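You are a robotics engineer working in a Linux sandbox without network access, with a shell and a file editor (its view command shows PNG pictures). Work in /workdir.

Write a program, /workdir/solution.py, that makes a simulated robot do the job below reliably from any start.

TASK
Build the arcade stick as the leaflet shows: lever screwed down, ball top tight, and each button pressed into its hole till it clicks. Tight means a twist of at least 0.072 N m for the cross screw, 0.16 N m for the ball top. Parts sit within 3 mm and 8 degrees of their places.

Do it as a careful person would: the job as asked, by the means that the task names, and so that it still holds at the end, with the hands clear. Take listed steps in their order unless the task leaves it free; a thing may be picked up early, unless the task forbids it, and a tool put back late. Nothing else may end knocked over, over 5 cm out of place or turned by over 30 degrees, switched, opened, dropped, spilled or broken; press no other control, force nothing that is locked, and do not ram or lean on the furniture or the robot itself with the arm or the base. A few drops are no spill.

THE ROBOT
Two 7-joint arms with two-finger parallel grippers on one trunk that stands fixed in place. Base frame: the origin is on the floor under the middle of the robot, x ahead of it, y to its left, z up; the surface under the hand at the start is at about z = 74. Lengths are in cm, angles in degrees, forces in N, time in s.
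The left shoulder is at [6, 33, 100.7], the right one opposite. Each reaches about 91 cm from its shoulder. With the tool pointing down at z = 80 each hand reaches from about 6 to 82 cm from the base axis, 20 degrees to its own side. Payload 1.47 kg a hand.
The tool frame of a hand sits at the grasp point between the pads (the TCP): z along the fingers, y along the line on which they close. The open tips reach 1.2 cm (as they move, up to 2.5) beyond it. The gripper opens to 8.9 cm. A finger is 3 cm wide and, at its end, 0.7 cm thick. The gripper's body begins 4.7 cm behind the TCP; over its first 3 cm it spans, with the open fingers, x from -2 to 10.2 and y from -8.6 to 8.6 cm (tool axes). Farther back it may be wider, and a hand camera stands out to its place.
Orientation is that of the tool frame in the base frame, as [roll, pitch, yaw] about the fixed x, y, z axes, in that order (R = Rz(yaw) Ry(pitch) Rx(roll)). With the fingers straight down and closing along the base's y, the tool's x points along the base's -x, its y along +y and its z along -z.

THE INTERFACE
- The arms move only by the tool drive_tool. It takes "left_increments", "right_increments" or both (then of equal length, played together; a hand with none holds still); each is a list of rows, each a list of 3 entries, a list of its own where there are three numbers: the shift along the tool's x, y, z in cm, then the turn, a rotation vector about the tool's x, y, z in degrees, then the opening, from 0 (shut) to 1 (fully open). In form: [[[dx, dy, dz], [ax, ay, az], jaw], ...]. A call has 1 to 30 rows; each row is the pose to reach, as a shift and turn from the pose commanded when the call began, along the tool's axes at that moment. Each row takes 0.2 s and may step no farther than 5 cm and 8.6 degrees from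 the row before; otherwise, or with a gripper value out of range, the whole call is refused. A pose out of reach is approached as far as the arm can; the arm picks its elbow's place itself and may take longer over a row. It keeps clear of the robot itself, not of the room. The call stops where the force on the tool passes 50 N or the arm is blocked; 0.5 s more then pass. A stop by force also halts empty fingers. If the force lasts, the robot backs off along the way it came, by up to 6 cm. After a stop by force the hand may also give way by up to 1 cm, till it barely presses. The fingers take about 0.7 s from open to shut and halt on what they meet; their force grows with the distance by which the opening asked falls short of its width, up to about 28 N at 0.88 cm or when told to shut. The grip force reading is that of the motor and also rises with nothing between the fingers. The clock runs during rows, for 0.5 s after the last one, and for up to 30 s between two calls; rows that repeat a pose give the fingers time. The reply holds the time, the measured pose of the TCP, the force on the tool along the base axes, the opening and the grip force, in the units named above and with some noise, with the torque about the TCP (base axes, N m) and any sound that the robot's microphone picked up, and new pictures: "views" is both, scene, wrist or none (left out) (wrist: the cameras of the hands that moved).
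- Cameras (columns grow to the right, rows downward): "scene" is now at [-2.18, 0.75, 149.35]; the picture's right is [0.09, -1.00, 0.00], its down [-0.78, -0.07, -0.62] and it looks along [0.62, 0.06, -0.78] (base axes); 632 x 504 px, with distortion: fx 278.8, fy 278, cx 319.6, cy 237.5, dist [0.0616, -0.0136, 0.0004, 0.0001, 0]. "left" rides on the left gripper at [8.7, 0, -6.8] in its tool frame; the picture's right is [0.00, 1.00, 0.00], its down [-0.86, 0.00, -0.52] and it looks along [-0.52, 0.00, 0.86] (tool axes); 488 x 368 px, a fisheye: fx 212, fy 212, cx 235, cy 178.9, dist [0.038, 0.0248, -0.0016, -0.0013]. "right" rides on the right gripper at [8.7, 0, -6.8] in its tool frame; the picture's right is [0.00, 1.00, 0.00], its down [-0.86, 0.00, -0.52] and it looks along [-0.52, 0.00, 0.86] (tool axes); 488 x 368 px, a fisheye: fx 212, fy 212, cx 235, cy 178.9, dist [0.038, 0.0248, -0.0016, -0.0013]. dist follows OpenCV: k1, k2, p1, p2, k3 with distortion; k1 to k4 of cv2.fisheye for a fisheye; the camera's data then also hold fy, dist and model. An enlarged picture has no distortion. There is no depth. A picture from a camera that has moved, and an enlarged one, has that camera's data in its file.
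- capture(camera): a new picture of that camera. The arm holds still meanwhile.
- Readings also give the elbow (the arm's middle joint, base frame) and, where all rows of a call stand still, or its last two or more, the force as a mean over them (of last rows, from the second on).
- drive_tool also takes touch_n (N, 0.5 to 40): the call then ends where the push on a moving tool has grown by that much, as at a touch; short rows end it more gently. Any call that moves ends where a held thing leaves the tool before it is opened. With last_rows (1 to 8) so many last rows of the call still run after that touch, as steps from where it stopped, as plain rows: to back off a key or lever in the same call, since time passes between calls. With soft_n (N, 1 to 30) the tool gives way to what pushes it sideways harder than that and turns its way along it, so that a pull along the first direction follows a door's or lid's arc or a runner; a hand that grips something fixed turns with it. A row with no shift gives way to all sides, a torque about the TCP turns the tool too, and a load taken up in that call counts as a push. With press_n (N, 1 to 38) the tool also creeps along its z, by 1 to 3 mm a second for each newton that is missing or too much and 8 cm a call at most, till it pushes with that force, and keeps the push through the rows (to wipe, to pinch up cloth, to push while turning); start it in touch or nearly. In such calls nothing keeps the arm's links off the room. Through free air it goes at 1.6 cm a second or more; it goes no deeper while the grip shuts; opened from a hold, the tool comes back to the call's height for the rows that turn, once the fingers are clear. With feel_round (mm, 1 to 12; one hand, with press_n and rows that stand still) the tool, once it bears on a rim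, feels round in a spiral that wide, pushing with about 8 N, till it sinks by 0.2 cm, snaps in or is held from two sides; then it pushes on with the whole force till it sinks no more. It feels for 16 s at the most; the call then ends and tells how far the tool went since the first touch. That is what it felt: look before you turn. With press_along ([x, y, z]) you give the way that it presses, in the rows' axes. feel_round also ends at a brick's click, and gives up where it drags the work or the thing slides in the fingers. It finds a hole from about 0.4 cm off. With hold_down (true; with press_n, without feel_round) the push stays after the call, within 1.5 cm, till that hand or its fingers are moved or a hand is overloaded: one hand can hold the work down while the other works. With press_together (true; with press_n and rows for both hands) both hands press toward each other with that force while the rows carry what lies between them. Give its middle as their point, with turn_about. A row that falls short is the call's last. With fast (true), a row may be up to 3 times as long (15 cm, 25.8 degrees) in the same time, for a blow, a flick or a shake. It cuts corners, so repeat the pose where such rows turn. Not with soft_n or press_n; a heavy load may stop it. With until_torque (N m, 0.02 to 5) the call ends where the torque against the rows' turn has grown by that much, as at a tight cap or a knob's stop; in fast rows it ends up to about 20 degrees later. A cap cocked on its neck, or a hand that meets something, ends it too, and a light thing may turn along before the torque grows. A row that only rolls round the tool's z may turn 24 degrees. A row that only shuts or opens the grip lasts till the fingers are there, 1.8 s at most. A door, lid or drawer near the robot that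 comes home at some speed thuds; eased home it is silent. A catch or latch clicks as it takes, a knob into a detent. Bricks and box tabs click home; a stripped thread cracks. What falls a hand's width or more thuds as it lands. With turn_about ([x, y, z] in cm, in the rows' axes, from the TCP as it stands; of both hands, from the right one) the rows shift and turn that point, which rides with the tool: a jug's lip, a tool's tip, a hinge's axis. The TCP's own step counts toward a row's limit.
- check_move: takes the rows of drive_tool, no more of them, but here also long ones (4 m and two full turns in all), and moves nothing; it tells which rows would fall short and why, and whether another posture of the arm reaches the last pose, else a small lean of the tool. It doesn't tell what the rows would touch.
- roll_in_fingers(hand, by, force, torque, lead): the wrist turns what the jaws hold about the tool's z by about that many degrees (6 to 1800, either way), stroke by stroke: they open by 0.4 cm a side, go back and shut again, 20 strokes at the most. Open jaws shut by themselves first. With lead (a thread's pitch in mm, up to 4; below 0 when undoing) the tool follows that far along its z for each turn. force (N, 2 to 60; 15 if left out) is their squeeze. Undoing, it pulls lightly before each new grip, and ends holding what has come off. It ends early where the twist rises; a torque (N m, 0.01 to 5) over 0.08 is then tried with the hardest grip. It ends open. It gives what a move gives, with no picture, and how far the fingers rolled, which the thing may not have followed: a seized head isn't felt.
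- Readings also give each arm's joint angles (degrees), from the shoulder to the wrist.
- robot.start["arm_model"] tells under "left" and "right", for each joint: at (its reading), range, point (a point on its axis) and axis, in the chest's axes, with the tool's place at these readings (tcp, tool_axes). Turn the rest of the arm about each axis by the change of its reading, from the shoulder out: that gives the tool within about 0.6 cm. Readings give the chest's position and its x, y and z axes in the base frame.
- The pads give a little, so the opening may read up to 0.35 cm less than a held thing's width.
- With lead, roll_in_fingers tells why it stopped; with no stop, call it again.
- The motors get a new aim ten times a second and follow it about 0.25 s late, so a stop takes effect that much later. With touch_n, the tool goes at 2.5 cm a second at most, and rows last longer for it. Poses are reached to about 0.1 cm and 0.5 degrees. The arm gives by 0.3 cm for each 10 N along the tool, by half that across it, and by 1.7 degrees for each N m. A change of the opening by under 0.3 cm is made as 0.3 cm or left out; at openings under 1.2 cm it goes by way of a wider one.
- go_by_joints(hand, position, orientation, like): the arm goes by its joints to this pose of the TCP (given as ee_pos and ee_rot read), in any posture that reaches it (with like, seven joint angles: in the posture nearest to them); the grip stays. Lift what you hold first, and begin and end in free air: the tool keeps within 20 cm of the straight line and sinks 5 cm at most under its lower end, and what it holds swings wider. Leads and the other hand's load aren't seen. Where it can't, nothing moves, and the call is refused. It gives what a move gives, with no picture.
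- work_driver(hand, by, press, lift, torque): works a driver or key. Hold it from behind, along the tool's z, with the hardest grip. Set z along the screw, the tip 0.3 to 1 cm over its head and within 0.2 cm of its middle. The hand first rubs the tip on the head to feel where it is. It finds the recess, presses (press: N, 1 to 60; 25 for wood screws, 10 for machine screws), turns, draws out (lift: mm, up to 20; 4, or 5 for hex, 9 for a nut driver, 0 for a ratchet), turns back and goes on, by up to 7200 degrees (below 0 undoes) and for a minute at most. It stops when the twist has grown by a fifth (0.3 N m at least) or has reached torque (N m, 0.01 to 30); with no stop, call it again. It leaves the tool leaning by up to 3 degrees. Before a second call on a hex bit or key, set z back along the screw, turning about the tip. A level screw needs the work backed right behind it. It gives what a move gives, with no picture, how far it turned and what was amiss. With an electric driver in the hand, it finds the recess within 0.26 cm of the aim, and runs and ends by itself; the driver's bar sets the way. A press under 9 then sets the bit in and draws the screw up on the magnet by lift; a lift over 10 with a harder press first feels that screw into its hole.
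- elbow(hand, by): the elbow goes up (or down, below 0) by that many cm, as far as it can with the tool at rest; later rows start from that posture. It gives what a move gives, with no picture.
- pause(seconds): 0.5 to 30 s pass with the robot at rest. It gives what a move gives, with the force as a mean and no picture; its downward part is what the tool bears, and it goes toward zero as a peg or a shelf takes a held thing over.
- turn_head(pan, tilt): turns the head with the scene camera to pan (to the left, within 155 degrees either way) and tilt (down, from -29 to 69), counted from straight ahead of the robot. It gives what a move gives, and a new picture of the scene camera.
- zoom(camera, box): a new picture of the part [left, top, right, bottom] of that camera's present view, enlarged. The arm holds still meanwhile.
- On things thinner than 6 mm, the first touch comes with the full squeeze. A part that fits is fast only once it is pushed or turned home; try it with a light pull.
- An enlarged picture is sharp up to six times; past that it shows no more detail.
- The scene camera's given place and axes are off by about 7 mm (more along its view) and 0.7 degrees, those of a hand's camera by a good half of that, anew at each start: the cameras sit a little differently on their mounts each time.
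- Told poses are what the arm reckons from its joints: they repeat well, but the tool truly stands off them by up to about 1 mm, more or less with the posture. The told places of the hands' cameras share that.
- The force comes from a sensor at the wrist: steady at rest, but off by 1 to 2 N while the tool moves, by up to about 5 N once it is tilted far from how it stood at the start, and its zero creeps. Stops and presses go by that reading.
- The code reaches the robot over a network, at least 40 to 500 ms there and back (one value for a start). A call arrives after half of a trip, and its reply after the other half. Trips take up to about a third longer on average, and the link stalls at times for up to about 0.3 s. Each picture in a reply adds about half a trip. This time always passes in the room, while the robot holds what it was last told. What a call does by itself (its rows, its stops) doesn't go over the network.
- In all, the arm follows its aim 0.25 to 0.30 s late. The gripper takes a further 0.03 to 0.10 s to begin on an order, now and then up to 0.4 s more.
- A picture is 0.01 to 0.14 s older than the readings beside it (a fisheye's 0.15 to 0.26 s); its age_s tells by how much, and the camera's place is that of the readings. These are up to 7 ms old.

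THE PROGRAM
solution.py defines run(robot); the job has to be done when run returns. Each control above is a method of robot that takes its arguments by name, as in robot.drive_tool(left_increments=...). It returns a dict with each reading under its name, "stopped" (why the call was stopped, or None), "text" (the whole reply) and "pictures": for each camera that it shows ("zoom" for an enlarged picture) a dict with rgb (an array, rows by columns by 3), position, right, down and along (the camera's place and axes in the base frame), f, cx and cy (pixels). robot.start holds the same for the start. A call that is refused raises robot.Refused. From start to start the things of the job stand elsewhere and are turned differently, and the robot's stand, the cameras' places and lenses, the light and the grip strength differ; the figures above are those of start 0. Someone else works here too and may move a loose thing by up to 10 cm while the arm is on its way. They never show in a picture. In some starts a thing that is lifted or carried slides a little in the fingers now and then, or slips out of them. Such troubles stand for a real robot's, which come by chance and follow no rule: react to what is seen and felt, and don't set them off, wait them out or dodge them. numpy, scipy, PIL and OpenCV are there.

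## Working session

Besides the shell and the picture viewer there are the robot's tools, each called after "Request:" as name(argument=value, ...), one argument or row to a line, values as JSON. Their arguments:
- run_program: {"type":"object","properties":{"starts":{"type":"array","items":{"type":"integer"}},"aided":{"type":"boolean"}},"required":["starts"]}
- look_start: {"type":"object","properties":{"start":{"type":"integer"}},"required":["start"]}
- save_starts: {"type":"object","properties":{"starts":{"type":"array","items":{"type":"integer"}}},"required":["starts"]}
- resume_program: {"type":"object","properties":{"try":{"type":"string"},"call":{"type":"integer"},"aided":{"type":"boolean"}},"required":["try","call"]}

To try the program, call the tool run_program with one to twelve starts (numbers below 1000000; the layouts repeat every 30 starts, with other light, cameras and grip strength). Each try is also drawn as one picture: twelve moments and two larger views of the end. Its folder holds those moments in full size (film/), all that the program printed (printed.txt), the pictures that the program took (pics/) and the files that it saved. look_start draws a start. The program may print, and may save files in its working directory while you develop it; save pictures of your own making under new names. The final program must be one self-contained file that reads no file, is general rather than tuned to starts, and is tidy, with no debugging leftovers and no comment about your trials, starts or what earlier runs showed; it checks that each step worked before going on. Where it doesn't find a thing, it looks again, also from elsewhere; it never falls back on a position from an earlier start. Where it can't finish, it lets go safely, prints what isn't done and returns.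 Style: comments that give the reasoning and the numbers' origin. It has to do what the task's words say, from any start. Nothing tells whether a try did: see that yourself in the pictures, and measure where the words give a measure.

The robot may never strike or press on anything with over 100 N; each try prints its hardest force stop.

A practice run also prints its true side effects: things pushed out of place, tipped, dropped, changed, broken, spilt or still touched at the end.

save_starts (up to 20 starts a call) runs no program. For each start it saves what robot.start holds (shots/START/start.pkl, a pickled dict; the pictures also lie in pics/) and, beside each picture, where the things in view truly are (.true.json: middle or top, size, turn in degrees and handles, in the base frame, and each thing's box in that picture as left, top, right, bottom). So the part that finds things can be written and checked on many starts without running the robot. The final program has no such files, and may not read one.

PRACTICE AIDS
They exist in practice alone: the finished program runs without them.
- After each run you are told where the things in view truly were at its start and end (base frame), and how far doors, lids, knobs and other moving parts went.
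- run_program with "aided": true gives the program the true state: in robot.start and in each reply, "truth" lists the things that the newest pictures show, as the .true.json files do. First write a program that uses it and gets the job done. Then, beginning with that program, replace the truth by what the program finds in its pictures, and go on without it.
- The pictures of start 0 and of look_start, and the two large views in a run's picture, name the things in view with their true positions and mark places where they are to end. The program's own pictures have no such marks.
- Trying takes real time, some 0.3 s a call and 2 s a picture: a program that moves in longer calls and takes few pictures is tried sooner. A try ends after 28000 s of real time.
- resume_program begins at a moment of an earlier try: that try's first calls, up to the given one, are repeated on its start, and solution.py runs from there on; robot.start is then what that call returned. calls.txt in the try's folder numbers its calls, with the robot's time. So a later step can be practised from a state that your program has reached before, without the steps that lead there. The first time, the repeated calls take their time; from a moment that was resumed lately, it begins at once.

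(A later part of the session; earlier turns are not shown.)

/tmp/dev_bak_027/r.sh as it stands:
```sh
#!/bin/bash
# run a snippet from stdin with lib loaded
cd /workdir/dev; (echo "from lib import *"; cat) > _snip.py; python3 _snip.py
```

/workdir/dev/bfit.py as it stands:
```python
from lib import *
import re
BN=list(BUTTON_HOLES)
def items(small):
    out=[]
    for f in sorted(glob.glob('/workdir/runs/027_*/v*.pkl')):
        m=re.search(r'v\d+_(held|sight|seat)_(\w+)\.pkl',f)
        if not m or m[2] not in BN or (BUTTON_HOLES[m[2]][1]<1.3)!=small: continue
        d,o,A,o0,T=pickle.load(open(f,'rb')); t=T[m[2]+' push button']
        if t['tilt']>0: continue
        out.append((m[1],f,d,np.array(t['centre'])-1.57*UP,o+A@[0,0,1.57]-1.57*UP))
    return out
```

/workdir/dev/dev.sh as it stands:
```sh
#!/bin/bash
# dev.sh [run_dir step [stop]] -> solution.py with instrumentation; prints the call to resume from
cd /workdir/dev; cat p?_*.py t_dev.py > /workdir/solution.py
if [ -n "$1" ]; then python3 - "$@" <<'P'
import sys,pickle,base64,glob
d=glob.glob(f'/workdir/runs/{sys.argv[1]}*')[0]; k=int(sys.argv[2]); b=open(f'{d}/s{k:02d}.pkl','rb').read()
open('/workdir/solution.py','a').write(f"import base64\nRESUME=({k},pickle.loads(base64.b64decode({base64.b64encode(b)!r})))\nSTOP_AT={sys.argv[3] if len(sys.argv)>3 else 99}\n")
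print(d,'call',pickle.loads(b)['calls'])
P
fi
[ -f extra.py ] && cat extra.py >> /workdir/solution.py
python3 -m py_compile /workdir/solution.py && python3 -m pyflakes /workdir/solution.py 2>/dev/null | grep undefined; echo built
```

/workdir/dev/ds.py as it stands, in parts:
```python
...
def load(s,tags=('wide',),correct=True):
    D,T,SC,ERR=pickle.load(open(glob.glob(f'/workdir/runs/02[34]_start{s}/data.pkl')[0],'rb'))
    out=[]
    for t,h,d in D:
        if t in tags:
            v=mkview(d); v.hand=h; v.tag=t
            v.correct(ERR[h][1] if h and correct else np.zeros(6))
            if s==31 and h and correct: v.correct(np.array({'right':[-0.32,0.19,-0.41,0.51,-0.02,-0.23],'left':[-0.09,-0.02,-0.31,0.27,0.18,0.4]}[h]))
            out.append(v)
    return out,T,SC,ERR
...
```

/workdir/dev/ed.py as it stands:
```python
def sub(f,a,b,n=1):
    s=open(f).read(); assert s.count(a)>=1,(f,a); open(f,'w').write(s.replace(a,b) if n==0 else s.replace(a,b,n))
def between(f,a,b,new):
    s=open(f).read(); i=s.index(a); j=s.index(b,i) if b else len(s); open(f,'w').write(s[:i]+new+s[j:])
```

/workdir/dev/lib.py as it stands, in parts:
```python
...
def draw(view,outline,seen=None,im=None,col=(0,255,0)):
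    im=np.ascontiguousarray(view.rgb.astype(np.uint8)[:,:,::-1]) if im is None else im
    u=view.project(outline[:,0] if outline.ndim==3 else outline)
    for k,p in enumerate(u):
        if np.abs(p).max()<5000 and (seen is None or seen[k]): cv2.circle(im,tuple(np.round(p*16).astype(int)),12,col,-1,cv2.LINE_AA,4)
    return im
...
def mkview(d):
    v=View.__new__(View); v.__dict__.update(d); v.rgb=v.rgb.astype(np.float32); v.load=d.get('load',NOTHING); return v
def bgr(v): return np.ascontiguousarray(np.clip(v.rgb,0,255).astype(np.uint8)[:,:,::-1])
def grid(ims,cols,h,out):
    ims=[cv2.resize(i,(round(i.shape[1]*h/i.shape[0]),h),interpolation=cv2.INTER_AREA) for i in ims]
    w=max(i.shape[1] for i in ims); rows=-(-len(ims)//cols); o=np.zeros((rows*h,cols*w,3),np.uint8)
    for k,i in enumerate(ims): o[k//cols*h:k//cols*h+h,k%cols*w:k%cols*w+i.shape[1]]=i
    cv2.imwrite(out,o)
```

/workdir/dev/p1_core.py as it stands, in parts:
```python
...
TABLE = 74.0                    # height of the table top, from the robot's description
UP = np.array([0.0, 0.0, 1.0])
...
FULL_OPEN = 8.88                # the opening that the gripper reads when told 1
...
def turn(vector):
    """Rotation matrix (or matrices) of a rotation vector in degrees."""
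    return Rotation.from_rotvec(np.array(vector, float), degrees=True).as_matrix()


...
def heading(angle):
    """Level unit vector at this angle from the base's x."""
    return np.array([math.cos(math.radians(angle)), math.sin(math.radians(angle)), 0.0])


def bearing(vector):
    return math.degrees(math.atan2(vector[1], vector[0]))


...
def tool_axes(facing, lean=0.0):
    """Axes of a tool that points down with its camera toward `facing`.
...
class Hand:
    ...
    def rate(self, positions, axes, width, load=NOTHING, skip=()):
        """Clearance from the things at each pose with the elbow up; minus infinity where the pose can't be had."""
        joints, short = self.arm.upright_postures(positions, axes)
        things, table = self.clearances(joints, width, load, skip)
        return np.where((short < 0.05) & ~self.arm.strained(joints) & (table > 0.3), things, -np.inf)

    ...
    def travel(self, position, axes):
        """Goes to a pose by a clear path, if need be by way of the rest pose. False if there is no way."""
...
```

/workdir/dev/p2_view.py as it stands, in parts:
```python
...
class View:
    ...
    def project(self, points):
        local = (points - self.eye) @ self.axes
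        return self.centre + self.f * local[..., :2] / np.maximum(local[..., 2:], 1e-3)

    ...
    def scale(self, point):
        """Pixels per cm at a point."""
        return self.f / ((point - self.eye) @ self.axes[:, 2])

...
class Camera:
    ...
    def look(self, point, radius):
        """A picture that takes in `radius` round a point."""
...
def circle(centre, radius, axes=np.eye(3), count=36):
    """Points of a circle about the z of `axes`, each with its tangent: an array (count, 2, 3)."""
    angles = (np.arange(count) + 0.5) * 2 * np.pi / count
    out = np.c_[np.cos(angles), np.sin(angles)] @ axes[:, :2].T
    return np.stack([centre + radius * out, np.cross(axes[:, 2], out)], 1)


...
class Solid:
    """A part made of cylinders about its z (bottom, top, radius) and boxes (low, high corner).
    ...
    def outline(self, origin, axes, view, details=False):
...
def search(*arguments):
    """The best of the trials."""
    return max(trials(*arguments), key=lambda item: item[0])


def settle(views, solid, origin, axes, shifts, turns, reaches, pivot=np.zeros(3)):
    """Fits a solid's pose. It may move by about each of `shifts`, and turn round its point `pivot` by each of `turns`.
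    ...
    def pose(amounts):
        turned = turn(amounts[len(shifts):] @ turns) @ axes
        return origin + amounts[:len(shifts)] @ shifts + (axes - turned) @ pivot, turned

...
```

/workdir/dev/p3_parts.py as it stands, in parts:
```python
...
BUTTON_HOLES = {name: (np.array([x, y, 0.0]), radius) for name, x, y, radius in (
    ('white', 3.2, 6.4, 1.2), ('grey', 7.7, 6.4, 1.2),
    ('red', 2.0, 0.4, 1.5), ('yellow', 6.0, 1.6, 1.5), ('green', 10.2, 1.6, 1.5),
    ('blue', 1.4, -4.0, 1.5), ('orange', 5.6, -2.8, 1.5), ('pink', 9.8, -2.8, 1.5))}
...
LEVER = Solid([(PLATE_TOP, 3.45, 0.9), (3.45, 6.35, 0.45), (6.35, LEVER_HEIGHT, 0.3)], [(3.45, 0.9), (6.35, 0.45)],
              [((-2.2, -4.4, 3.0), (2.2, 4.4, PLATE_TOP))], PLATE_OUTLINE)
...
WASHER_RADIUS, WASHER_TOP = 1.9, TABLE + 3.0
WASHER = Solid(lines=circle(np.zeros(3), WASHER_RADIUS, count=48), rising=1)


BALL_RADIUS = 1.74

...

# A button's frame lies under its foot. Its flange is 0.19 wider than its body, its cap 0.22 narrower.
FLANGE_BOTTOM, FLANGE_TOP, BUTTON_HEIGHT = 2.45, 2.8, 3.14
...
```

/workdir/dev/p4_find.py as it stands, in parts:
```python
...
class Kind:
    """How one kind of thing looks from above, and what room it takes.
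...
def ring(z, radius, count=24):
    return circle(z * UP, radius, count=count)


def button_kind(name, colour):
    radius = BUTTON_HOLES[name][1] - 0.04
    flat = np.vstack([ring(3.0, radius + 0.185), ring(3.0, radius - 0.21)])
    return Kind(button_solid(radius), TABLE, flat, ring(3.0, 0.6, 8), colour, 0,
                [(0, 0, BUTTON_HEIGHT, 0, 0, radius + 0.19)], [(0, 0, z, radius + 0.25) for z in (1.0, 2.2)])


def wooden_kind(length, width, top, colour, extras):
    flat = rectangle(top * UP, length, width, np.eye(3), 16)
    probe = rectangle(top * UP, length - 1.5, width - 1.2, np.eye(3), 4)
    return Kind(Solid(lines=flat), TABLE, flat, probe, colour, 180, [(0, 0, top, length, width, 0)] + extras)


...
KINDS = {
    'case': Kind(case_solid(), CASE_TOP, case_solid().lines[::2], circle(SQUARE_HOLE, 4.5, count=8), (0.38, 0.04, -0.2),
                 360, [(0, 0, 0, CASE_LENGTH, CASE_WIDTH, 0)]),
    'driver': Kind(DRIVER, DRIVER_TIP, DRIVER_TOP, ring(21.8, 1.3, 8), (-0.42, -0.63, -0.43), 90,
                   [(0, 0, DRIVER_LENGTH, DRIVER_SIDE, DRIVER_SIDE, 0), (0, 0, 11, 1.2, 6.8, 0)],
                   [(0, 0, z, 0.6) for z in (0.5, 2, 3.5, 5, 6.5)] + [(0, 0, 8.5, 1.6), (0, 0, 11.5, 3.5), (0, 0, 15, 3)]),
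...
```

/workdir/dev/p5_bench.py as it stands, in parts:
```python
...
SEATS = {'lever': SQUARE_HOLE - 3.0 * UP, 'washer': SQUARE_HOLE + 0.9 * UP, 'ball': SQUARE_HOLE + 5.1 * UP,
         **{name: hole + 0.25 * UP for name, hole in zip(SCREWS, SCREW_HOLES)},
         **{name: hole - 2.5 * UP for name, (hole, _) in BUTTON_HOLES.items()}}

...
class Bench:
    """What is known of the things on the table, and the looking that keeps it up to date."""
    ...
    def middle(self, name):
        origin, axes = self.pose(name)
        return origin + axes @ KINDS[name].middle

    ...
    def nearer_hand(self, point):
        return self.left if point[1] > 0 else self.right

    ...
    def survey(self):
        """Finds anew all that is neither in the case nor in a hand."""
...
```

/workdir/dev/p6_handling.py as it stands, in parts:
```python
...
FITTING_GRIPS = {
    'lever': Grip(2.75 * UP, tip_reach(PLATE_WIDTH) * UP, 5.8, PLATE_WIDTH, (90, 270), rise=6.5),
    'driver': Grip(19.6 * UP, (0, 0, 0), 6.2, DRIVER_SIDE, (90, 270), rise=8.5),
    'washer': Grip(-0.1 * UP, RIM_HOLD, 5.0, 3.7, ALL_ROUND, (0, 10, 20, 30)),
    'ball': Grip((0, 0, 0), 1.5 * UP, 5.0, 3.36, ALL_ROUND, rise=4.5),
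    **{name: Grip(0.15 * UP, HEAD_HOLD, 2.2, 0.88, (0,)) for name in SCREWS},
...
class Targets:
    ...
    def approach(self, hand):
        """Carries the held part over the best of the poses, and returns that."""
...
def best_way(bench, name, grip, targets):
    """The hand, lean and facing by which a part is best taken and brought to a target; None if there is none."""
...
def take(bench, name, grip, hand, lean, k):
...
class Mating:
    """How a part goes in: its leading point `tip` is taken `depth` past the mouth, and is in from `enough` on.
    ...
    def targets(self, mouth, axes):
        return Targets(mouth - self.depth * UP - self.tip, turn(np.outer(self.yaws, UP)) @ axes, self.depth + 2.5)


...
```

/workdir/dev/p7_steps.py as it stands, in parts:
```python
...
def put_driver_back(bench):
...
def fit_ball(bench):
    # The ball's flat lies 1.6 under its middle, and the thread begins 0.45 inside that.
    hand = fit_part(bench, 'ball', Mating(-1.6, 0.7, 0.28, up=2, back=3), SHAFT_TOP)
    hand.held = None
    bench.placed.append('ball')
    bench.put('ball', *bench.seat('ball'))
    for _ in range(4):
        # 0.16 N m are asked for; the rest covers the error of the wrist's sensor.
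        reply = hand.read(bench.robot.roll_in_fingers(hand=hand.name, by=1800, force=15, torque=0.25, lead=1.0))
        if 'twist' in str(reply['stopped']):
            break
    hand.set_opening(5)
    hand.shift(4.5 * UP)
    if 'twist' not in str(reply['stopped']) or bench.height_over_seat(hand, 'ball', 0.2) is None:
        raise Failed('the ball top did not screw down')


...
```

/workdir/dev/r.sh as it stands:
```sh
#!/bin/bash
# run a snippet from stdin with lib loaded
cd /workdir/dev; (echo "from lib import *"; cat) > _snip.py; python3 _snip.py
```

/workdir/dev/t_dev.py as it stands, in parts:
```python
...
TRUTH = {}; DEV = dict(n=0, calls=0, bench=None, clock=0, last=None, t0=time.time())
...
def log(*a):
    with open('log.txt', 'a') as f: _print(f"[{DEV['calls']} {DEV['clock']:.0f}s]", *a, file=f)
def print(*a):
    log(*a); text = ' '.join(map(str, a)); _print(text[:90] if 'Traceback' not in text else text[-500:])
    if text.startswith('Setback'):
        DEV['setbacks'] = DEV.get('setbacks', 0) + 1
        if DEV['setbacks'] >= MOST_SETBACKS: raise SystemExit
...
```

View /tmp/a.jpg

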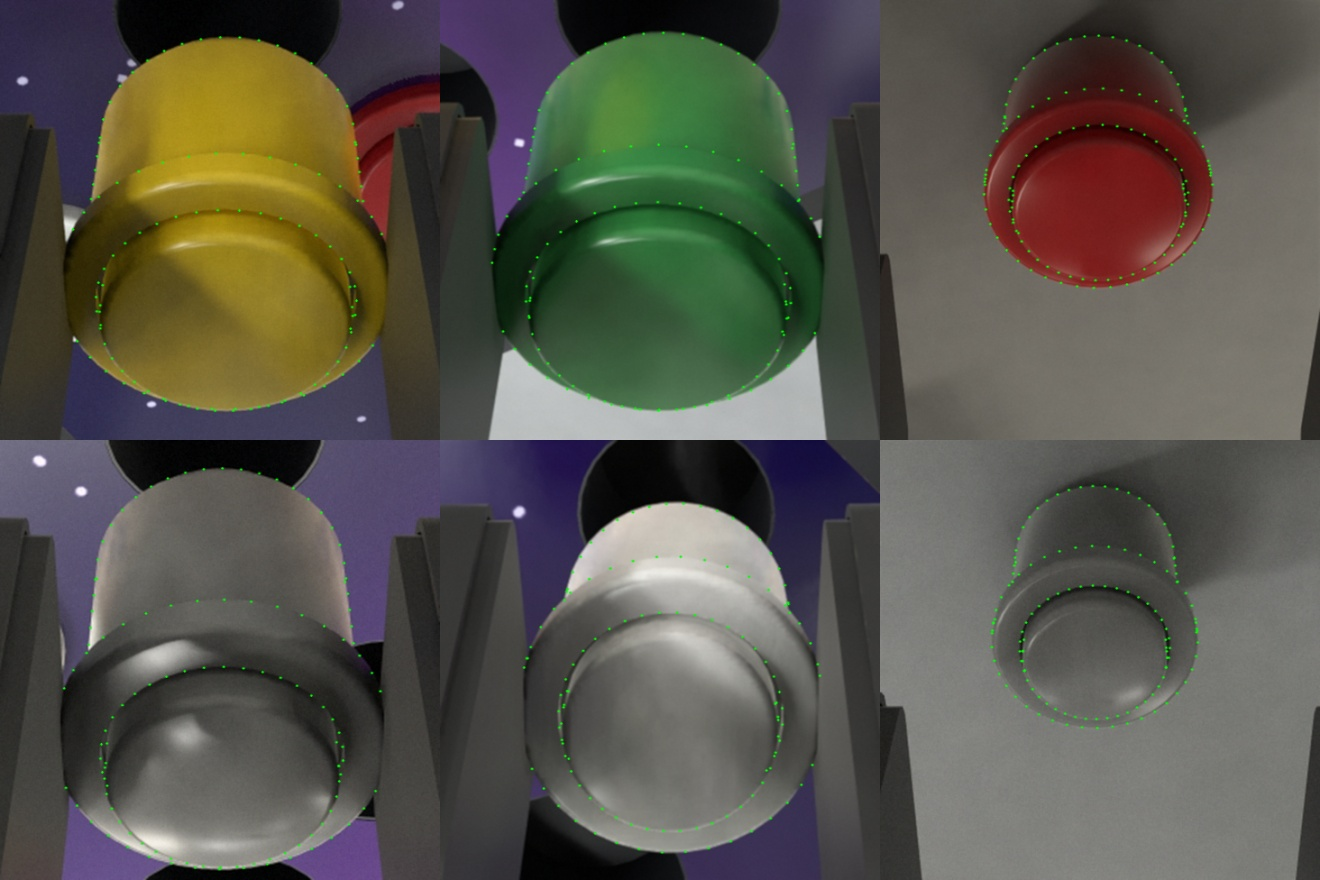

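```bash
cd /workdir/dev; python3 - <<'E'
from ed import *
between('p3_parts.py',"# A button's frame lies",None,'''# A button's frame lies under its foot. Both sizes have the same profile, counted from their hole's radius.
FLANGE_BOTTOM, FLANGE_BEYOND, BUTTON_HEIGHT = 2.415, 0.176, 3.155


def button_solid(hole):
    body, flange, cap = hole - 0.015, hole + FLANGE_BEYOND, hole - 0.25
    return Solid([(0.41, FLANGE_BOTTOM, body), (FLANGE_BOTTOM, 2.66, flange), (2.66, 2.99, cap)],
                 [(FLANGE_BOTTOM, flange), (2.79, hole - 0.2)],
                 rounds=[(0, body, -0.41), (2.785, flange, 0.13), (BUTTON_HEIGHT, cap, 0.17)])
''')
between('p4_find.py',"    radius = BUTTON_HOLES[name][1] - 0.04","\n\ndef wooden_kind",'''    hole = BUTTON_HOLES[name][1]
    flat = np.vstack([ring(3.0, hole + 0.145), ring(3.0, hole - 0.25)])
    return Kind(button_solid(hole), TABLE, flat, ring(3.0, 0.6, 8), colour, 0,
                [(0, 0, BUTTON_HEIGHT, 0, 0, hole + FLANGE_BEYOND)], [(0, 0, z, hole + 0.2) for z in (1.0, 2.2)])
''')
sub('p5_bench.py',"hole - 2.5 * UP for","hole - FLANGE_BOTTOM * UP for")
E
grep -n FLANGE_TOP p?_*.py; cat > _f.py <<'E'
from bfit import *
rows=[]
for d_ in sorted(glob.glob('/workdir/runs/027_*')):
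    fs=sorted(glob.glob(d_+'/v*.pkl')); final=pickle.load(open(fs[-1],'rb'))[4]; seen=set()
    for i,f in enumerate(fs):
        m=re.search(r'v\d+_held_(\w+)\.pkl',f)
        if not m or m[1] not in BN or m[1] in seen: continue
        n=m[1]; seen.add(n); d,o,A,o0,T=pickle.load(open(f,'rb')); v=mkview(d); t=T[n+' push button']; S=KINDS[n].solid
        along,across,down=v.tool[1].T; gp=2.62*UP; o1=o+A@gp-gp; A1=np.eye(3); fac=heading(bearing(along))
        poses=[(o1+(A1-R)@gp,R) for R in turn(np.outer(range(-21,22,3),across))@A1]; grain=.042
        _,o2,A2=search(v,S,poses,12*grain,grain,np.array([across/6,UP]))
        o2,A2,q=settle([v],S,o2,A2,[.12*along,.05*across,.08*down],[3*across,.7*along],(2.5*grain,1.5*grain,grain),gp)
        tf=np.array(t['centre'])-1.577*UP
        dc,oc,Ac,_,Tc=pickle.load(open(fs[i+1],'rb')); c=Tc['arcade stick case']; 
        seat=final[n+' push button']['centre']
        th=np.array(c['centre'])+turn(c['yaw']*UP)@(BUTTON_HOLES[n][0]-[.15,0,0]) if seat[2]>78.7 or seat[2]<78 else np.array(seat); th[2]=79.2
        eh=oc+Ac@BUTTON_HOLES[n][0]-th
        rows.append((int(d_[-2:]),math.degrees(math.asin(down@fac)),q,math.degrees(math.asin(A[:,2]@fac)),math.degrees(math.asin(A2[:,2]@fac)),t['tilt'],(o-tf)@fac,(o2-tf)@fac,eh@fac,(o2-tf)[2],eh[2],(o2-tf)@across,eh@across))
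R=np.array(rows); print('start lean q tilt_old tilt_new true | foot_old foot_new hole | zfoot zhole | yfoot yhole')
for s in sorted(set(R[:,0])): print(R[R[:,0]==s].mean(0).round(2))
print('sd',R.std(0).round(2)); print('qmin',R[:,2].min(),'max tilt',np.abs(R[:,4]).max(),'old-hole',(R[:,6]-R[:,8]).mean(),(R[:,6]-R[:,8]).std(),'new-hole',(R[:,7]-R[:,8]).mean(),(R[:,7]-R[:,8]).std(),'y',(R[:,11]-R[:,12]).std())
E
python3 _f.py; ./r.sh <<'E'
ims=[]
for f in ['027_start61/v029','027_start61/v031','027_start63/v030','027_start66/v0[234]*held_driver']:
    d,o,A,o0,T=pickle.load(open(sorted(glob.glob('/workdir/runs/'+f+'*'))[0],'rb')); v=mkview(d)
    tip=np.array(T['electric cross screwdriver shaft']['pivot']); c=v.project(tip+4*UP); r=45
    im=cv2.warpAffine(bgr(v),np.array([[165/r,0,165-c[0]*165/r],[0,165/r,165-c[1]*165/r]]),(330,330),flags=cv2.INTER_CUBIC)
    cv2.circle(im,tuple(((v.project(tip)-c)*165/r+165).astype(int)),2,(0,0,255),-1); ims.append(im)
grid(ims,4,330,'/tmp/a.jpg')
E
```

```text
start lean q tilt_old tilt_new true | foot_old foot_new hole | zfoot zhole | yfoot yhole
[61.    4.95  0.88  0.53 -0.28  0.   -0.01  0.01  0.06  0.07  0.07  0.03  0.05]
[62.    2.57  0.89  3.2  -0.07  0.   -0.09 -0.02 -0.    0.04  0.05 -0.02 -0.04]
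[63.    3.75  0.9   0.92 -0.04  0.   -0.05 -0.03  0.02  0.02  0.04 -0.   -0.  ]
[65.    5.02  0.88  1.58 -0.06  0.   -0.08 -0.06 -0.06  0.03  0.04 -0.04 -0.05]
[66.    0.25  0.88  1.22 -0.    0.12 -0.02  0.06  0.11  0.08  0.13  0.12  0.12]
[67.   -0.01  0.91  1.6   0.08  0.   -0.09 -0.05  0.01  0.05  0.08 -0.    0.  ]
sd [2.1  6.59 0.04 1.59 0.3  0.15 0.07 0.05 0.07 0.05 0.04 0.06 0.06]
qmin 0.7661290322580645 max tilt 1.3464299046690007 old-hole -0.08101803200542332 0.07667373728458425 new-hole -0.04243248387435569 0.050166485751014185 y 0.03776183472253055
```

View /tmp/a.jpg

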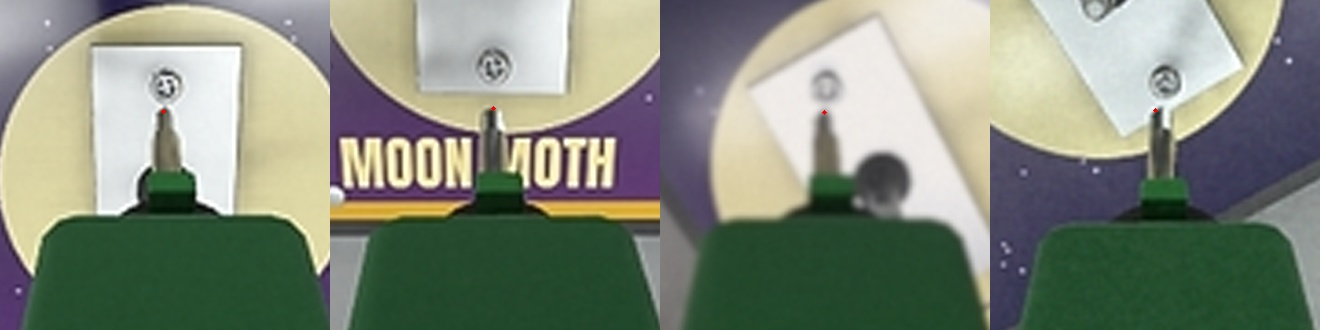

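```bash
cd /workdir/runs; for s in 62 65; do sed -n '/STEP put_driver/,/STEP place_button white/p' 027_start$s/log.txt | grep -v 'STEP\|grip\|sight l [wb]a' | sed 's/hold \[.*\] z/z/' | cut -c1-150; done; echo; sed -n '/STEP drive_screw first/,/STEP put_driver/p' 027_start66/log.txt | grep 'held\|work' | cut -c1-190; grep -h 'seat washer\|seat ball' 027*/log.txt | cut -c1-90; grep -h roll_in 027*/log.txt | cut -c1-150 | awk '{$1="";$2="";print}' | sed 's/the twist at the wrist rose to the torque asked for/TW/; s/roll_in_fingers//; s/None//g' | tr -d "\n|'"
```

```text
[266 490s]  held driver #36 q 0.87 z [ 0. -0. -1.] err [-0.08  0.12  0.04] tilt 0.4/1 tip [-0.09  0.09  0.04] yaw 0.3
[269 493s]  sight l block #37 q 1.00 err [-0.1   0.11  0.02] tilt 0.0/0 yaw 0.2
[273 508s]   lower free off [0.12 0.   0.09] F [ 0.5 -0.3 -1.4]
[285 527s]  held washer #39 q 0.95 z [ 0.03 -0.   -1.  ] err [0.02 0.13 0.01] tilt 1.5/0
[288 529s]  sight l case #40 q 1.00 err [-0.    0.17 -0.02] tilt 0.0/0 yaw 0.0
[291 535s]   lower touch off [ 0.04 -0.05  1.43] F [0.5 0.1 0.8]
[295 538s]  held washer #41 q 0.97 z [ 0.03 -0.01 -1.  ] err [-0.01  0.08  0.02] tilt 0.2/2
[298 540s]  sight l case #42 q 1.00 err [-0.01  0.17 -0.02] tilt 0.0/0 yaw 0.0
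[301 546s]   lower touch off [ 0.03 -0.05  1.38] F [0.5 0.  0.5]
[305 549s]  held washer #43 q 0.90 z [ 0.03 -0.01 -1.  ] err [ 0.01  0.15 -0.  ] tilt 0.3/2
[308 552s]  sight l case #44 q 1.00 err [-0.01  0.15 -0.02] tilt 0.0/0 yaw 0.0
[311 559s]   lower touch off [ 0.06 -0.04  0.84] F [ 1.9  0.  -0.3]
[316 565s]  seat washer -0.12 #45 q 0.44 err [-0.22  0.13 -0.14] tilt 0.0/0
[326 583s]  held ball #47 q 0.97 z [-0.  0. -1.] err [0.02 0.1  0.04] tilt 0.0/0
[329 585s]  sight l case #48 q 1.00 err [ 0.01  0.17 -0.03] tilt 0.0/0 yaw -0.0
[332 589s]   lower touch off [ 0.11 -0.04  0.7 ] F [ 4.4 -0.1 -0.9]
[336 592s]  held ball #49 q 0.97 z [-0.  0. -1.] err [-0.02  0.09  0.09] tilt 0.2/0
[339 594s]  sight l case #50 q 1.00 err [ 0.    0.16 -0.02] tilt 0.0/0 yaw -0.0
[342 598s]   lower touch off [ 0.12 -0.03  0.67] F [ 4.7 -0.7 -2. ]
[346 601s]  held ball #51 q 1.00 z [-0.  0. -1.] err [0.02 0.05 0.05] tilt 0.2/0
[349 603s]  sight l case #52 q 1.00 err [ 0.01  0.17 -0.03] tilt 0.0/0 yaw 0.0
[352 608s]   lower touch off [ 0.02 -0.06  0.29] F [ 1.4 -0.1  0.8]
[353 672s] roll_in_fingers | None | None None | ['fingers rolled: 1090.0', 'strokes: 7']
[354 707s] roll_in_fingers | the twist at the wrist rose to the torque asked for | None None | ['fingers rolled: 311.0', 'strokes: 4']
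[358 711s]  seat ball 0.07 #53 q 0.92 err [-0.11  0.13  0.04] tilt 0.0/0
[234 471s]  held driver #30 q 0.78 z [-0.  0. -1.] err [ 0.   -0.    0.07] tilt 0.1/0 tip [0.08 0.07 0.07] yaw -0.1
[237 473s]  sight l block #31 q 1.00 err [0.02 0.06 0.02] tilt 0.0/0 yaw -0.0
[240 480s]   lower touch off [0.06 0.04 5.51] F [ 0.4 -0.3 -2.4]
[244 483s]  held driver #32 q 0.78 z [ 0.  0. -1.] err [ 0.06 -0.07  0.06] tilt 0.4/0 tip [0.1  0.02 0.06] yaw -0.1
[247 486s]  sight l block #33 q 1.00 err [0.03 0.06 0.02] tilt 0.0/0 yaw -0.0
[251 502s]   lower touch off [0.12 0.07 0.17] F [-0.2 -0.2 -2.6]
[263 521s]  held washer #35 q 0.97 z [ 0.03  0.02 -1.  ] err [0.   0.03 0.05] tilt 1.7/1
[266 523s]  sight l case #36 q 1.00 err [-0.06 -0.03 -0.03] tilt 0.0/0 yaw -0.7
[269 530s]   lower touch off [ 0.08 -0.06  1.29] F [ 1.8 -1.  -0.5]
[273 533s]  held washer #37 q 1.00 z [ 0.02  0.02 -1.  ] err [ 0.01 -0.    0.05] tilt 0.4/2
[276 535s]  sight l case #38 q 1.00 err [-0.07 -0.04 -0.01] tilt 0.0/0 yaw -0.7
[279 542s]   lower touch off [ 0.08 -0.04  1.23] F [ 0.9 -0.5 -0.8]
[283 545s]  held washer #39 q 1.00 z [ 0.02  0.02 -1.  ] err [-0.01 -0.02  0.09] tilt 0.2/2
[286 548s]  sight l case #40 q 1.00 err [-0.06 -0.04 -0.02] tilt 0.0/0 yaw -0.7
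[289 556s]   lower free off [0.06 0.01 0.04] F [-0.3  0.  -0.2]
[294 562s]  seat washer -0.01 #41 q 0.54 err [-0.08  0.01 -0.03] tilt 0.0/0
[303 583s]   lower touch off [-0.01 -0.04  0.29] F [0.1 0.  0.8]
[305 586s]  set down [35.69 12.12 82.11]
[310 598s]  sight r ball #43 q 0.92 err [-0.03 -0.03  0.05] tilt 0.0/0
[317 609s]  held ball #44 q 0.93 z [ 0.01 -0.   -1.  ] err [-0.    0.11  0.12] tilt 0.4/1
[320 612s]  sight r case #45 q 0.90 err [-0.14 -0.06  0.01] tilt 0.0/0 yaw -0.5
[323 617s]   lower touch off [0.08 0.02 0.3 ] F [ 1.9  0.9 -1.9]
[324 680s] roll_in_fingers | None | None None | ['fingers rolled: 1060.0', 'strokes: 7']
[325 718s] roll_in_fingers | the twist at the wrist rose to the torque asked for | None None | ['fingers rolled: 329.0', 'strokes: 4']
[329 722s]  seat ball 0.06 #46 q 0.98 err [-0.05  0.    0.07] tilt 0.0/0

[247 523s]  held driver #31 q 0.80 hold [-0.05  0.05 -0.03] z [ 0.    0.01 -1.  ] err [ 0.06 -0.09  0.14] tilt 0.2/1 tip [-0.12 -0.14  0.14] yaw 0.0
[253 554s] work_driver | the twist has grown | click 0.0 | []
[257 559s]  held driver #33 q 0.80 hold [-0.05  0.02  0.42] z [-0.01 -0.   -1.  ] err [ 0.07 -0.06  0.27] tilt 0.8/0 tip [ 0.11 -0.23  0.27] yaw 0.5
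[263 587s] work_driver | the twist has grown | click 0.0 | []
[267 591s]  held driver #35 q 0.79 hold [-0.05  0.02  0.55] z [-0.01 -0.   -1.  ] err [ 0.11 -0.15  0.13] tilt 0.4/1 tip [ 0.04 -0.18  0.13] yaw -0.4
[273 623s] work_driver | the twist has grown | click 0.0 | []
[277 627s]  held driver #37 q 0.80 hold [-0.07  0.05  0.55] z [-0.01 -0.   -1.  ] err [ 0.09 -0.06  0.11] tilt 0.0/0 tip [ 0.09 -0.26  0.11] yaw 0.0
[283 652s] work_driver | the twist has grown | click 0.0 | []
[399 1043s]  seat washer -0.08 #52 q 0.40 err [-0.11  0.04 -0.1 ] tilt 0.0/0
[421 1180s]  seat ball 0.13 #56 q 0.94 err [-0.01  0.02  0.11] tilt 0.0/0
[316 565s]  seat washer -0.12 #45 q 0.44 err [-0.22  0.13 -0.14] tilt 0.0/0
[358 711s]  seat ball 0.07 #53 q 0.92 err [-0.11  0.13  0.04] tilt 0.0/0
[286 608s]  seat washer -0.05 #39 q 0.54 err [-0.05 -0.04 -0.03] tilt 0.0/0
[308 741s]  seat ball 0.13 #43 q 0.90 err [ 0.   -0.09  0.15] tilt 0.0/0
[294 562s]  seat washer -0.01 #41 q 0.54 err [-0.08  0.01 -0.03] tilt 0.0/0
[329 722s]  seat ball 0.06 #46 q 0.98 err [-0.05  0.    0.07] tilt 0.0/0
[317 721s]  seat washer 0.16 #44 q 0.69 err [ 0.08 -0.13  0.08] tilt 0.0/0
[350 882s]  seat ball 0.07 #50 q 0.77 err [0.15 0.03 0.13] tilt 0.0/0
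[382 863s]  seat washer 0.09 #44 q 0.71 err [ 0.02 -0.11  0.08] tilt 0.0/0
[415 1017s]  seat ball 0.12 #49 q 0.83 err [-0.07  0.01  0.1 ] tilt 0.0/0
         [fingers rolled: 1060.0, strokes: 7]    TW     [fingers rolled: 364.0, strokes: 5]         [fingers rolled: 1090.0, strokes: 7]    TW     [fingers rolled: 311.0, strokes: 4]         [fingers rolled: 1090.0, strokes: 7]    TW     [fingers rolled: 300.0, strokes: 4]         [fingers rolled: 1060.0, strokes: 7]    TW     [fingers rolled: 329.0, strokes: 4]         [fingers rolled: 1050.0, strokes: 7]    TW     [fingers rolled: 386.0, strokes: 5]         [fingers rolled: 1080.0, strokes: 7]    TW     [fingers rolled: 309.0, strokes: 4]
```

```bash
cd /workdir/dev; ./r.sh <<'E'
ims=[]
def crop(v,im,p,rad,n=330):
    c=v.project(p); r=rad*v.scale(p); h=n/2
    return cv2.warpAffine(im,np.array([[h/r,0,h-c[0]*h/r],[0,h/r,h-c[1]*h/r]]),(n,n),flags=cv2.INTER_CUBIC)
for f in ['027_start62/v040','027_start65/v036','027_start62/v048','027_start66/v04[0-3]_sight_case']:
    d,o,A,o0,T=pickle.load(open(sorted(glob.glob('/workdir/runs/'+f+'*'))[-1],'rb')); v=mkview(d)
    lo=o+A@SEATS['lever']; out,seen,_=LEVER.outline(lo,A,v,True); ims.append(crop(v,draw(v,out,seen),lo+5.5*UP,3))
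for f in ['027_start61/m052','027_start62/m045','027_start62/m039','027_start62/m047']:
    ims.append(cv2.imread(glob.glob('/workdir/runs/'+f+'*')[0]))
grid(ims,4,330,'/tmp/a.jpg')
E
```

```text
(no output)
```

View /tmp/a.jpg

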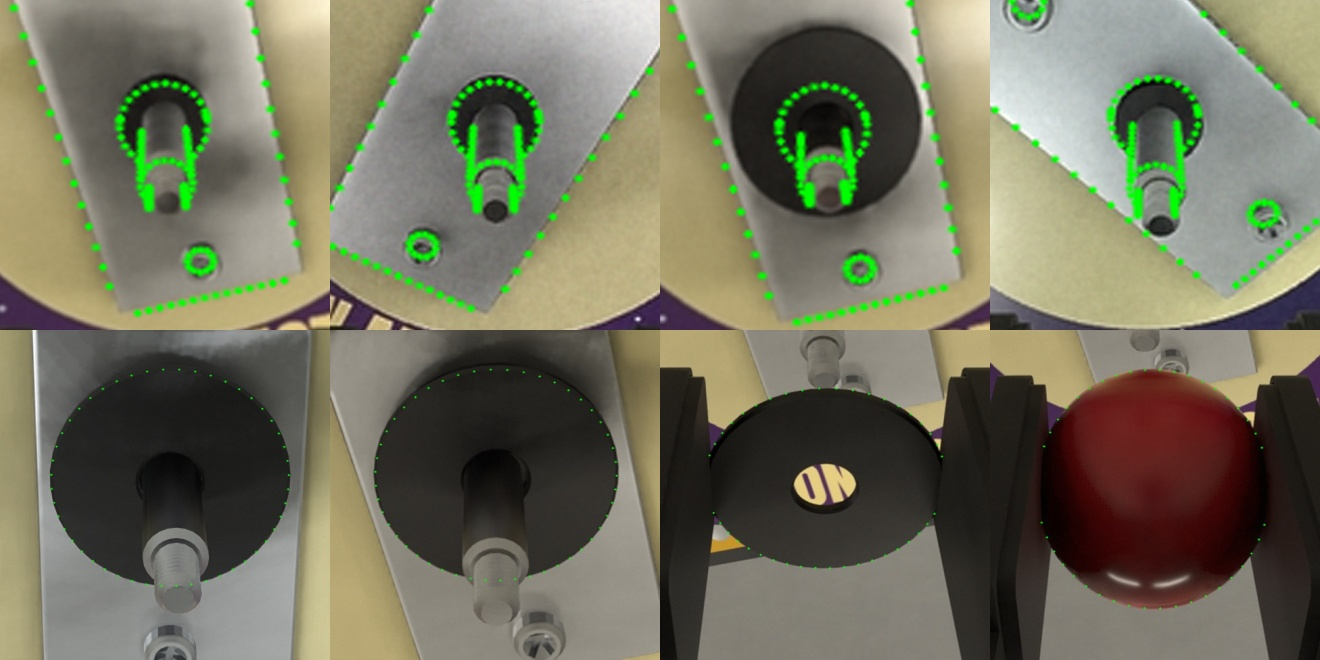

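```bash
cd /workdir/dev; python3 - <<'E'
from ed import *
sub('p3_parts.py',"WASHER = Solid(lines=circle(np.zeros(3), WASHER_RADIUS, count=48), rising=1)","WASHER = Solid(rounds=[(0, WASHER_RADIUS, 0.01), (-0.2, WASHER_RADIUS, -0.01)], rising=1)")
sub('p3_parts.py',"BALL_RADIUS = 1.74","BALL_RADIUS = 1.75")
E
./r.sh <<'E'
import re
for kind in ('held','seat','sight'):
  for f in sorted(glob.glob(f'/workdir/runs/027_*/v*_{kind}_washer.pkl')):
    d,o,A,o0,T=pickle.load(open(f,'rb')); v=mkview(d); t=T['dust washer']; al,ac,dn=v.tool[1].T
    if kind=='held': o2,A2,q=settle([v],WASHER,o,np.eye(3),[.12*al,.05*ac,.08*dn],[3*ac,.7*al],(.12,.07,.047),-.1*UP)
    else: o2,A2,q=settle([v],WASHER,o,np.eye(3),np.diag([.1,.1,.15]),[],(.12,.07,.047))
    print(kind,f[-28:-20],round(q,2),'old',((o-.1*UP-t['centre'])@v.tool[1]).round(2),'new',((o2-.1*UP-t['centre'])@v.tool[1]).round(2),round(math.degrees(math.asin(A2[:,2]@al)),1),t['tilt'])
E
cat > extra.py <<'E'
def _run(robot):
    b = Bench(robot); DEV['bench'] = b; b.survey(); out = []
    def keep(tag, v):
        d = dict(v.__dict__); d['rgb'] = d['rgb'].astype(np.uint8); out.append((tag, d, dict(TRUTH))); pickle.dump((out, b.poses), open('data.pkl', 'wb'))
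    p = b.middle('ball'); h = b.nearer_hand(p); h.opening = FULL_OPEN; o = bearing(p - h.arm.shoulder)
    for f, lean, up in ((0, 25, 7), (0, 50, 7), (60, 0, 4), (120, 0, 4), (170, 0, 4), (-60, 0, 4), (-120, 0, 4), (0, 0, 4)):
        tool = tool_axes(o + f, lean); pos = p + up * UP - 2 * tool[:, 2]
        if h.rate(pos[None], tool[None], FULL_OPEN)[0] > 1.5 and h.travel(pos, tool): keep('ball', h.camera.look(p, 2.6))
    co, ca = b.pose('case'); m = Mating(0, 0, 0, up=1.6, back=0.8, yaws=range(0, 360, 30))
    spots = [co + ca @ q for q in ([-8, 3.4, 1], [-1, -7, 1], [-1, 7, 1])]
    h = take(b, 'driver', FITTING_GRIPS['driver'], *best_way(b, 'driver', FITTING_GRIPS['driver'], m.targets(b.middle('block') + 3 * UP, ca)))
    def pics():
        o, A = h.held.pose(h); keep('tip', h.camera.look(o + UP, 1.8)); keep('body', h.camera.look(o + 17.5 * UP, 8))
    pics()
    for s in spots + [np.array([42., 10, 80]), np.array([40., -5, 78])]:
        try: m.targets(s, ca).approach(h); pics()
        except Failed as f: log(f)
    put_driver_back(b)
E
./dev.sh
```

```text
held start61/ 1.0 old [-0.02  0.01  0.05] new [-0.06  0.01  0.01] 9.2 0
held start62/ 0.97 old [-0.01 -0.13 -0.01] new [-0.1  -0.13 -0.01] -0.8 0
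held start62/ 0.88 old [-0.03 -0.07 -0.02] new [-0.12 -0.07 -0.03] -0.6 2
held start62/ 0.94 old [-0.02 -0.15  0.  ] new [-0.11 -0.14 -0.  ] -0.8 2
held start63/ 0.95 old [ 0.11  0.04 -0.03] new [ 0.03  0.04 -0.04] -1.2 0
held start65/ 0.88 old [-0.01 -0.03 -0.05] new [-0.1  -0.03 -0.06] -0.9 1
held start65/ 0.97 old [ 0.01 -0.   -0.05] new [-0.09 -0.   -0.04] -1.0 2
held start65/ 0.94 old [ 0.    0.02 -0.09] new [-0.1   0.02 -0.08] -1.1 2
held start66/ 0.71 old [ 0.13 -0.05 -0.07] new [ 0.02 -0.05 -0.06] -1.1 1
held start67/ 0.97 old [ 0.03  0.06 -0.03] new [-0.08  0.06 -0.03] -0.8 0
seat start61/ 0.74 old [-0.13 -0.02  0.08] new [-0.05 -0.02 -0.01] 11.5 0
seat start62/ 0.8 old [-0.24 -0.08  0.13] new [-0.13 -0.08 -0.02] 1.9 0
seat start63/ 0.69 old [-0.03  0.06  0.03] new [-0.01  0.06 -0.01] 1.2 0
seat start65/ 0.69 old [-0.08  0.02  0.03] new [-0.04  0.03 -0.03] 1.1 0
seat start66/ 0.68 old [ 0.15  0.02 -0.08] new [ 0.09  0.02 -0.03] 1.0 0
seat start67/ 0.66 old [ 0.08  0.07 -0.08] new [ 0.06  0.07 -0.06] 1.3 0
sight tart61/v 1.0 old [ 0.06  0.03 -0.07] new [ 0.01  0.03 -0.04] 9.7 0
sight tart62/v 1.0 old [-0.07  0.02 -0.07] new [-0.15  0.02 -0.  ] -0.1 0
sight tart63/v 0.98 old [ 0.02 -0.04 -0.06] new [-0.08 -0.04  0.03] -0.3 0
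sight tart65/v 0.95 old [ 0.04  0.01 -0.09] new [-0.05  0.   -0.02] 0.1 0
sight tart66/v 0.98 old [ 0.17 -0.03 -0.08] new [ 0.04 -0.03  0.02] -0.2 0
sight tart67/v 1.0 old [ 0.07  0.01 -0.08] new [-0.03  0.01 -0.  ] -0.1 0
built
```

Request:
run_program(
  starts=[70,75,81],
  aided=true,
)

```text
start 70: the program ran to its end; ended at 355 s after 225 calls; force stops 0; side effects: stick tools power is still touched; picture: runs/028_start70/film.png
truly, at the start (base frame, cm): arcade stick case middle [52.9, -5.6, 76.6], turned -109.0 degrees; joystick lever middle [53.6, 21.2, 77.7], turned 152.0 degrees; dust washer middle [75.9, 22.0, 76.9], turned -78.0 degrees; ball top middle [74.5, 34.7, 75.6], turned 37.0 degrees; pink push button middle [37.9, -32.7, 75.6], turned -60.0 degrees; white push button middle [48.0, -30.5, 75.6], turned 48.0 degrees; green push button middle [67.2, -35.1, 75.6], turned -30.0 degrees; blue push button middle [64.3, -26.3, 75.6], turned 92.0 degrees; red push button middle [57.1, -42.9, 75.6], turned 107.0 degrees; grey push button middle [72.8, -26.9, 75.6], turned -121.0 degrees; orange push button middle [58.9, -50.6, 75.6], turned -6.0 degrees; yellow push button middle [54.1, -27.6, 75.6], turned 17.0 degrees; electric cross screwdriver middle [51.4, 34.7, 89.9], turned -105.0 degrees; way bar (green end pushed in: it drives in; red: o middle [50.9, 34.8, 84.8], slid to 0.5 (shut -0.5, open 0.5); electric cross screwdriver shaft middle [51.4, 34.7, 79.5], turned to -0.0 degrees (shut 0.0, open 360.0); tool block middle [51.5, 34.6, 77.5], turned -105.0 degrees
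truly, at the end (base frame, cm): arcade stick case middle [52.9, -5.6, 76.6], turned -109.0 degrees; joystick lever middle [53.6, 21.2, 77.7], turned 152.0 degrees; dust washer middle [75.9, 22.0, 76.9], turned -78.0 degrees; cross screw middle [75.7, -7.0, 74.3], turned 12.0 degrees; ball top middle [74.5, 34.7, 75.6], turned 37.0 degrees; pink push button middle [37.9, -32.7, 75.6], turned -60.0 degrees; white push button middle [48.0, -30.5, 75.6], turned 48.0 degrees; green push button middle [67.2, -35.1, 75.6], turned -30.0 degrees; blue push button middle [64.3, -26.3, 75.6], turned 92.0 degrees; red push button middle [57.1, -42.9, 75.6], turned 107.0 degrees; grey push button middle [72.8, -26.9, 75.6], turned -121.0 degrees; orange push button middle [58.9, -50.6, 75.6], turned -6.0 degrees; yellow push button middle [54.1, -27.6, 75.6], turned 17.0 degrees; electric cross screwdriver middle [50.4, 34.7, 98.2], turned -105.0 degrees; way bar (green end pushed in: it drives in; red: o middle [49.6, 34.9, 93.2], slid to 0.5 (shut -0.5, open 0.5); electric cross screwdriver shaft middle [49.8, 34.8, 87.8], turned to -88.5 degrees (shut 0.0, open 360.0)
truly, parts that move: way bar (green end pushed in: it drives in; red: o slides from -5 (shut) to 5 (open) mm: 5 at the start, 5 to 5 on the way, 5 at the end; electric cross screwdriver shaft turns from 0 (shut) to 360 (open) degrees: -0 at the start, -88.5 to -0 on the way, -88.5 at the end
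^
  File "solution.py", line 2128, in _run
    put_driver_back(b)
    ~~~~~~~~~~~~~~~^^^
  File "solution.py", line 1862, in put_driver_back
    insert(bench, hand, Mating(0, depth + 0.1, depth - 0.5, up=2.5, back=2.5, yaws=(0, 180)), mouth, aim)
    ~~~~~~^^^^^^^^^^^^^^^^^^^^^^^^^^^^^^^^^^^^^^^^^^^^^^^^^^^^^^^^^^^^^^^^^^^^^^^^^^^^^^^^^^^^^^^^^^^^^^^
  File "solution.py", line 1636, in insert
    raise Failed(f'the {hand.held.name} would not go in')
<run_path>.Failed: the driver would not go in

start 75: the program ran to its end; ended at 295 s after 154 calls; force stops 0; side effects: none; picture: runs/028_start75/film.png
truly, at the start (base frame, cm): arcade stick case middle [69.2, -3.9, 76.6], turned 91.0 degrees; joystick lever middle [48.3, 10.8, 77.7], turned 94.0 degrees; dust washer middle [74.8, 26.7, 76.9], turned -94.0 degrees; ball top middle [74.8, 38.1, 75.6], turned 139.0 degrees; pink push button middle [45.5, -0.8, 75.6], turned -108.0 degrees; white push button middle [64.2, -30.5, 75.6], turned -67.0 degrees; green push button middle [73.9, -41.7, 75.6], turned 17.0 degrees; blue push button middle [49.9, -12.5, 75.6], turned 145.0 degrees; red push button middle [45.5, -46.0, 75.6], turned 65.0 degrees; grey push button middle [37.7, -21.7, 75.6], turned -153.0 degrees; orange push button middle [55.0, 2.4, 75.6], turned -115.0 degrees; yellow push button middle [39.5, -27.4, 75.6], turned -38.0 degrees; electric cross screwdriver middle [54.2, 31.5, 89.9], turned -108.0 degrees; way bar (green end pushed in: it drives in; red: o middle [53.8, 31.7, 84.8], slid to 0.5 (shut -0.5, open 0.5); tool block middle [54.3, 31.5, 77.5], turned -108.0 degrees; screw holder middle [74.7, 25.4, 75.6], turned -94.0 degrees
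truly, at the end (base frame, cm): arcade stick case middle [69.2, -3.9, 76.6], turned 91.0 degrees; joystick lever middle [48.3, 10.8, 77.7], turned 94.0 degrees; dust washer middle [74.8, 26.7, 76.9], turned -94.0 degrees; cross screw middle [56.7, 14.4, 74.4], turned -152.0 degrees; cross screw middle [60.5, 20.3, 74.3], turned 104.0 degrees; ball top middle [74.8, 38.1, 75.6], turned 139.0 degrees; pink push button middle [45.5, -0.8, 75.6], turned -108.0 degrees; white push button middle [64.2, -30.5, 75.6], turned -67.0 degrees; green push button middle [73.9, -41.7, 75.6], turned 17.0 degrees; blue push button middle [49.9, -12.5, 75.6], turned 145.0 degrees; red push button middle [45.5, -46.0, 75.6], turned 65.0 degrees; grey push button middle [37.7, -21.7, 75.6], turned -153.0 degrees; orange push button middle [55.0, 2.4, 75.6], turned -115.0 degrees; yellow push button middle [39.5, -27.4, 75.6], turned -38.0 degrees; electric cross screwdriver middle [54.5, 31.5, 89.9], turned -108.0 degrees; way bar (green end pushed in: it drives in; red: o middle [53.9, 31.7, 84.9], slid to 0.5 (shut -0.5, open 0.5)
truly, parts that move: way bar (green end pushed in: it drives in; red: o slides from -5 (shut) to 5 (open) mm: 5 at the start, 5 to 5 on the way, 5 at the end; electric cross screwdriver shaft turns from 0 (shut) to 360 (open) degrees: -0 at the start, -0 to -0 on the way, -0 at the end

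start 81: the program ran to its end; ended at 282 s after 157 calls; force stops 0; side effects: none; picture: runs/028_start81/film.png
truly, at the start (base frame, cm): arcade stick case middle [61.3, -1.7, 76.6], turned -88.0 degrees; joystick lever middle [82.1, 38.6, 77.7], turned -122.0 degrees; dust washer middle [70.1, 24.3, 76.9], turned -78.0 degrees; cross screw middle [49.1, 7.6, 74.3], turned -2.0 degrees; cross screw middle [50.7, 17.7, 74.3], turned -147.0 degrees; ball top middle [65.5, 34.7, 75.6], turned 81.0 degrees; pink push button middle [65.9, -22.4, 75.6], turned -178.0 degrees; white push button middle [45.2, -35.9, 75.6], turned 41.0 degrees; green push button middle [63.0, -35.2, 75.6], turned 26.0 degrees; blue push button middle [75.0, -9.1, 75.6], turned -71.0 degrees; red push button middle [52.1, -29.4, 75.6], turned -134.0 degrees; grey push button middle [73.3, -20.1, 75.6], turned -45.0 degrees; orange push button middle [46.0, -10.3, 75.6], turned -150.0 degrees; yellow push button middle [75.9, -1.4, 75.6], turned 5.0 degrees; electric cross screwdriver middle [56.3, 30.0, 89.9], turned -57.0 degrees; way bar (green end pushed in: it drives in; red: o middle [55.9, 29.8, 84.8], slid to 0.5 (shut -0.5, open 0.5)
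truly, at the end (base frame, cm): arcade stick case middle [61.3, -1.7, 76.6], turned -88.0 degrees; joystick lever middle [82.1, 38.6, 77.7], turned -122.0 degrees; dust washer middle [70.1, 24.3, 76.9], turned -78.0 degrees; cross screw middle [50.7, 17.7, 74.3], turned -147.0 degrees; ball top middle [65.5, 34.7, 75.6], turned 81.0 degrees; pink push button middle [65.9, -22.4, 75.6], turned -178.0 degrees; white push button middle [45.2, -35.9, 75.6], turned 41.0 degrees; green push button middle [63.0, -35.2, 75.6], turned 26.0 degrees; blue push button middle [75.0, -9.1, 75.6], turned -71.0 degrees; red push button middle [52.1, -29.4, 75.6], turned -134.0 degrees; grey push button middle [73.3, -20.1, 75.6], turned -45.0 degrees; orange push button middle [46.0, -10.3, 75.6], turned -150.0 degrees; yellow push button middle [75.9, -1.4, 75.6], turned 5.0 degrees; electric cross screwdriver middle [56.5, 30.2, 89.9], turned -56.0 degrees; way bar (green end pushed in: it drives in; red: o middle [56.0, 29.8, 84.9], slid to 0.5 (shut -0.5, open 0.5); electric cross screwdriver shaft middle [56.4, 30.1, 79.5], turned to -0.0 degrees (shut 0.0, open 360.0)
truly, parts that move: way bar (green end pushed in: it drives in; red: o slides from -5 (shut) to 5 (open) mm: 5 at the start, 5 to 5 on the way, 5 at the end; electric cross screwdriver shaft turns from 0 (shut) to 360 (open) degrees: -0 at the start, -0 to -0 on the way, -0 at the end
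```

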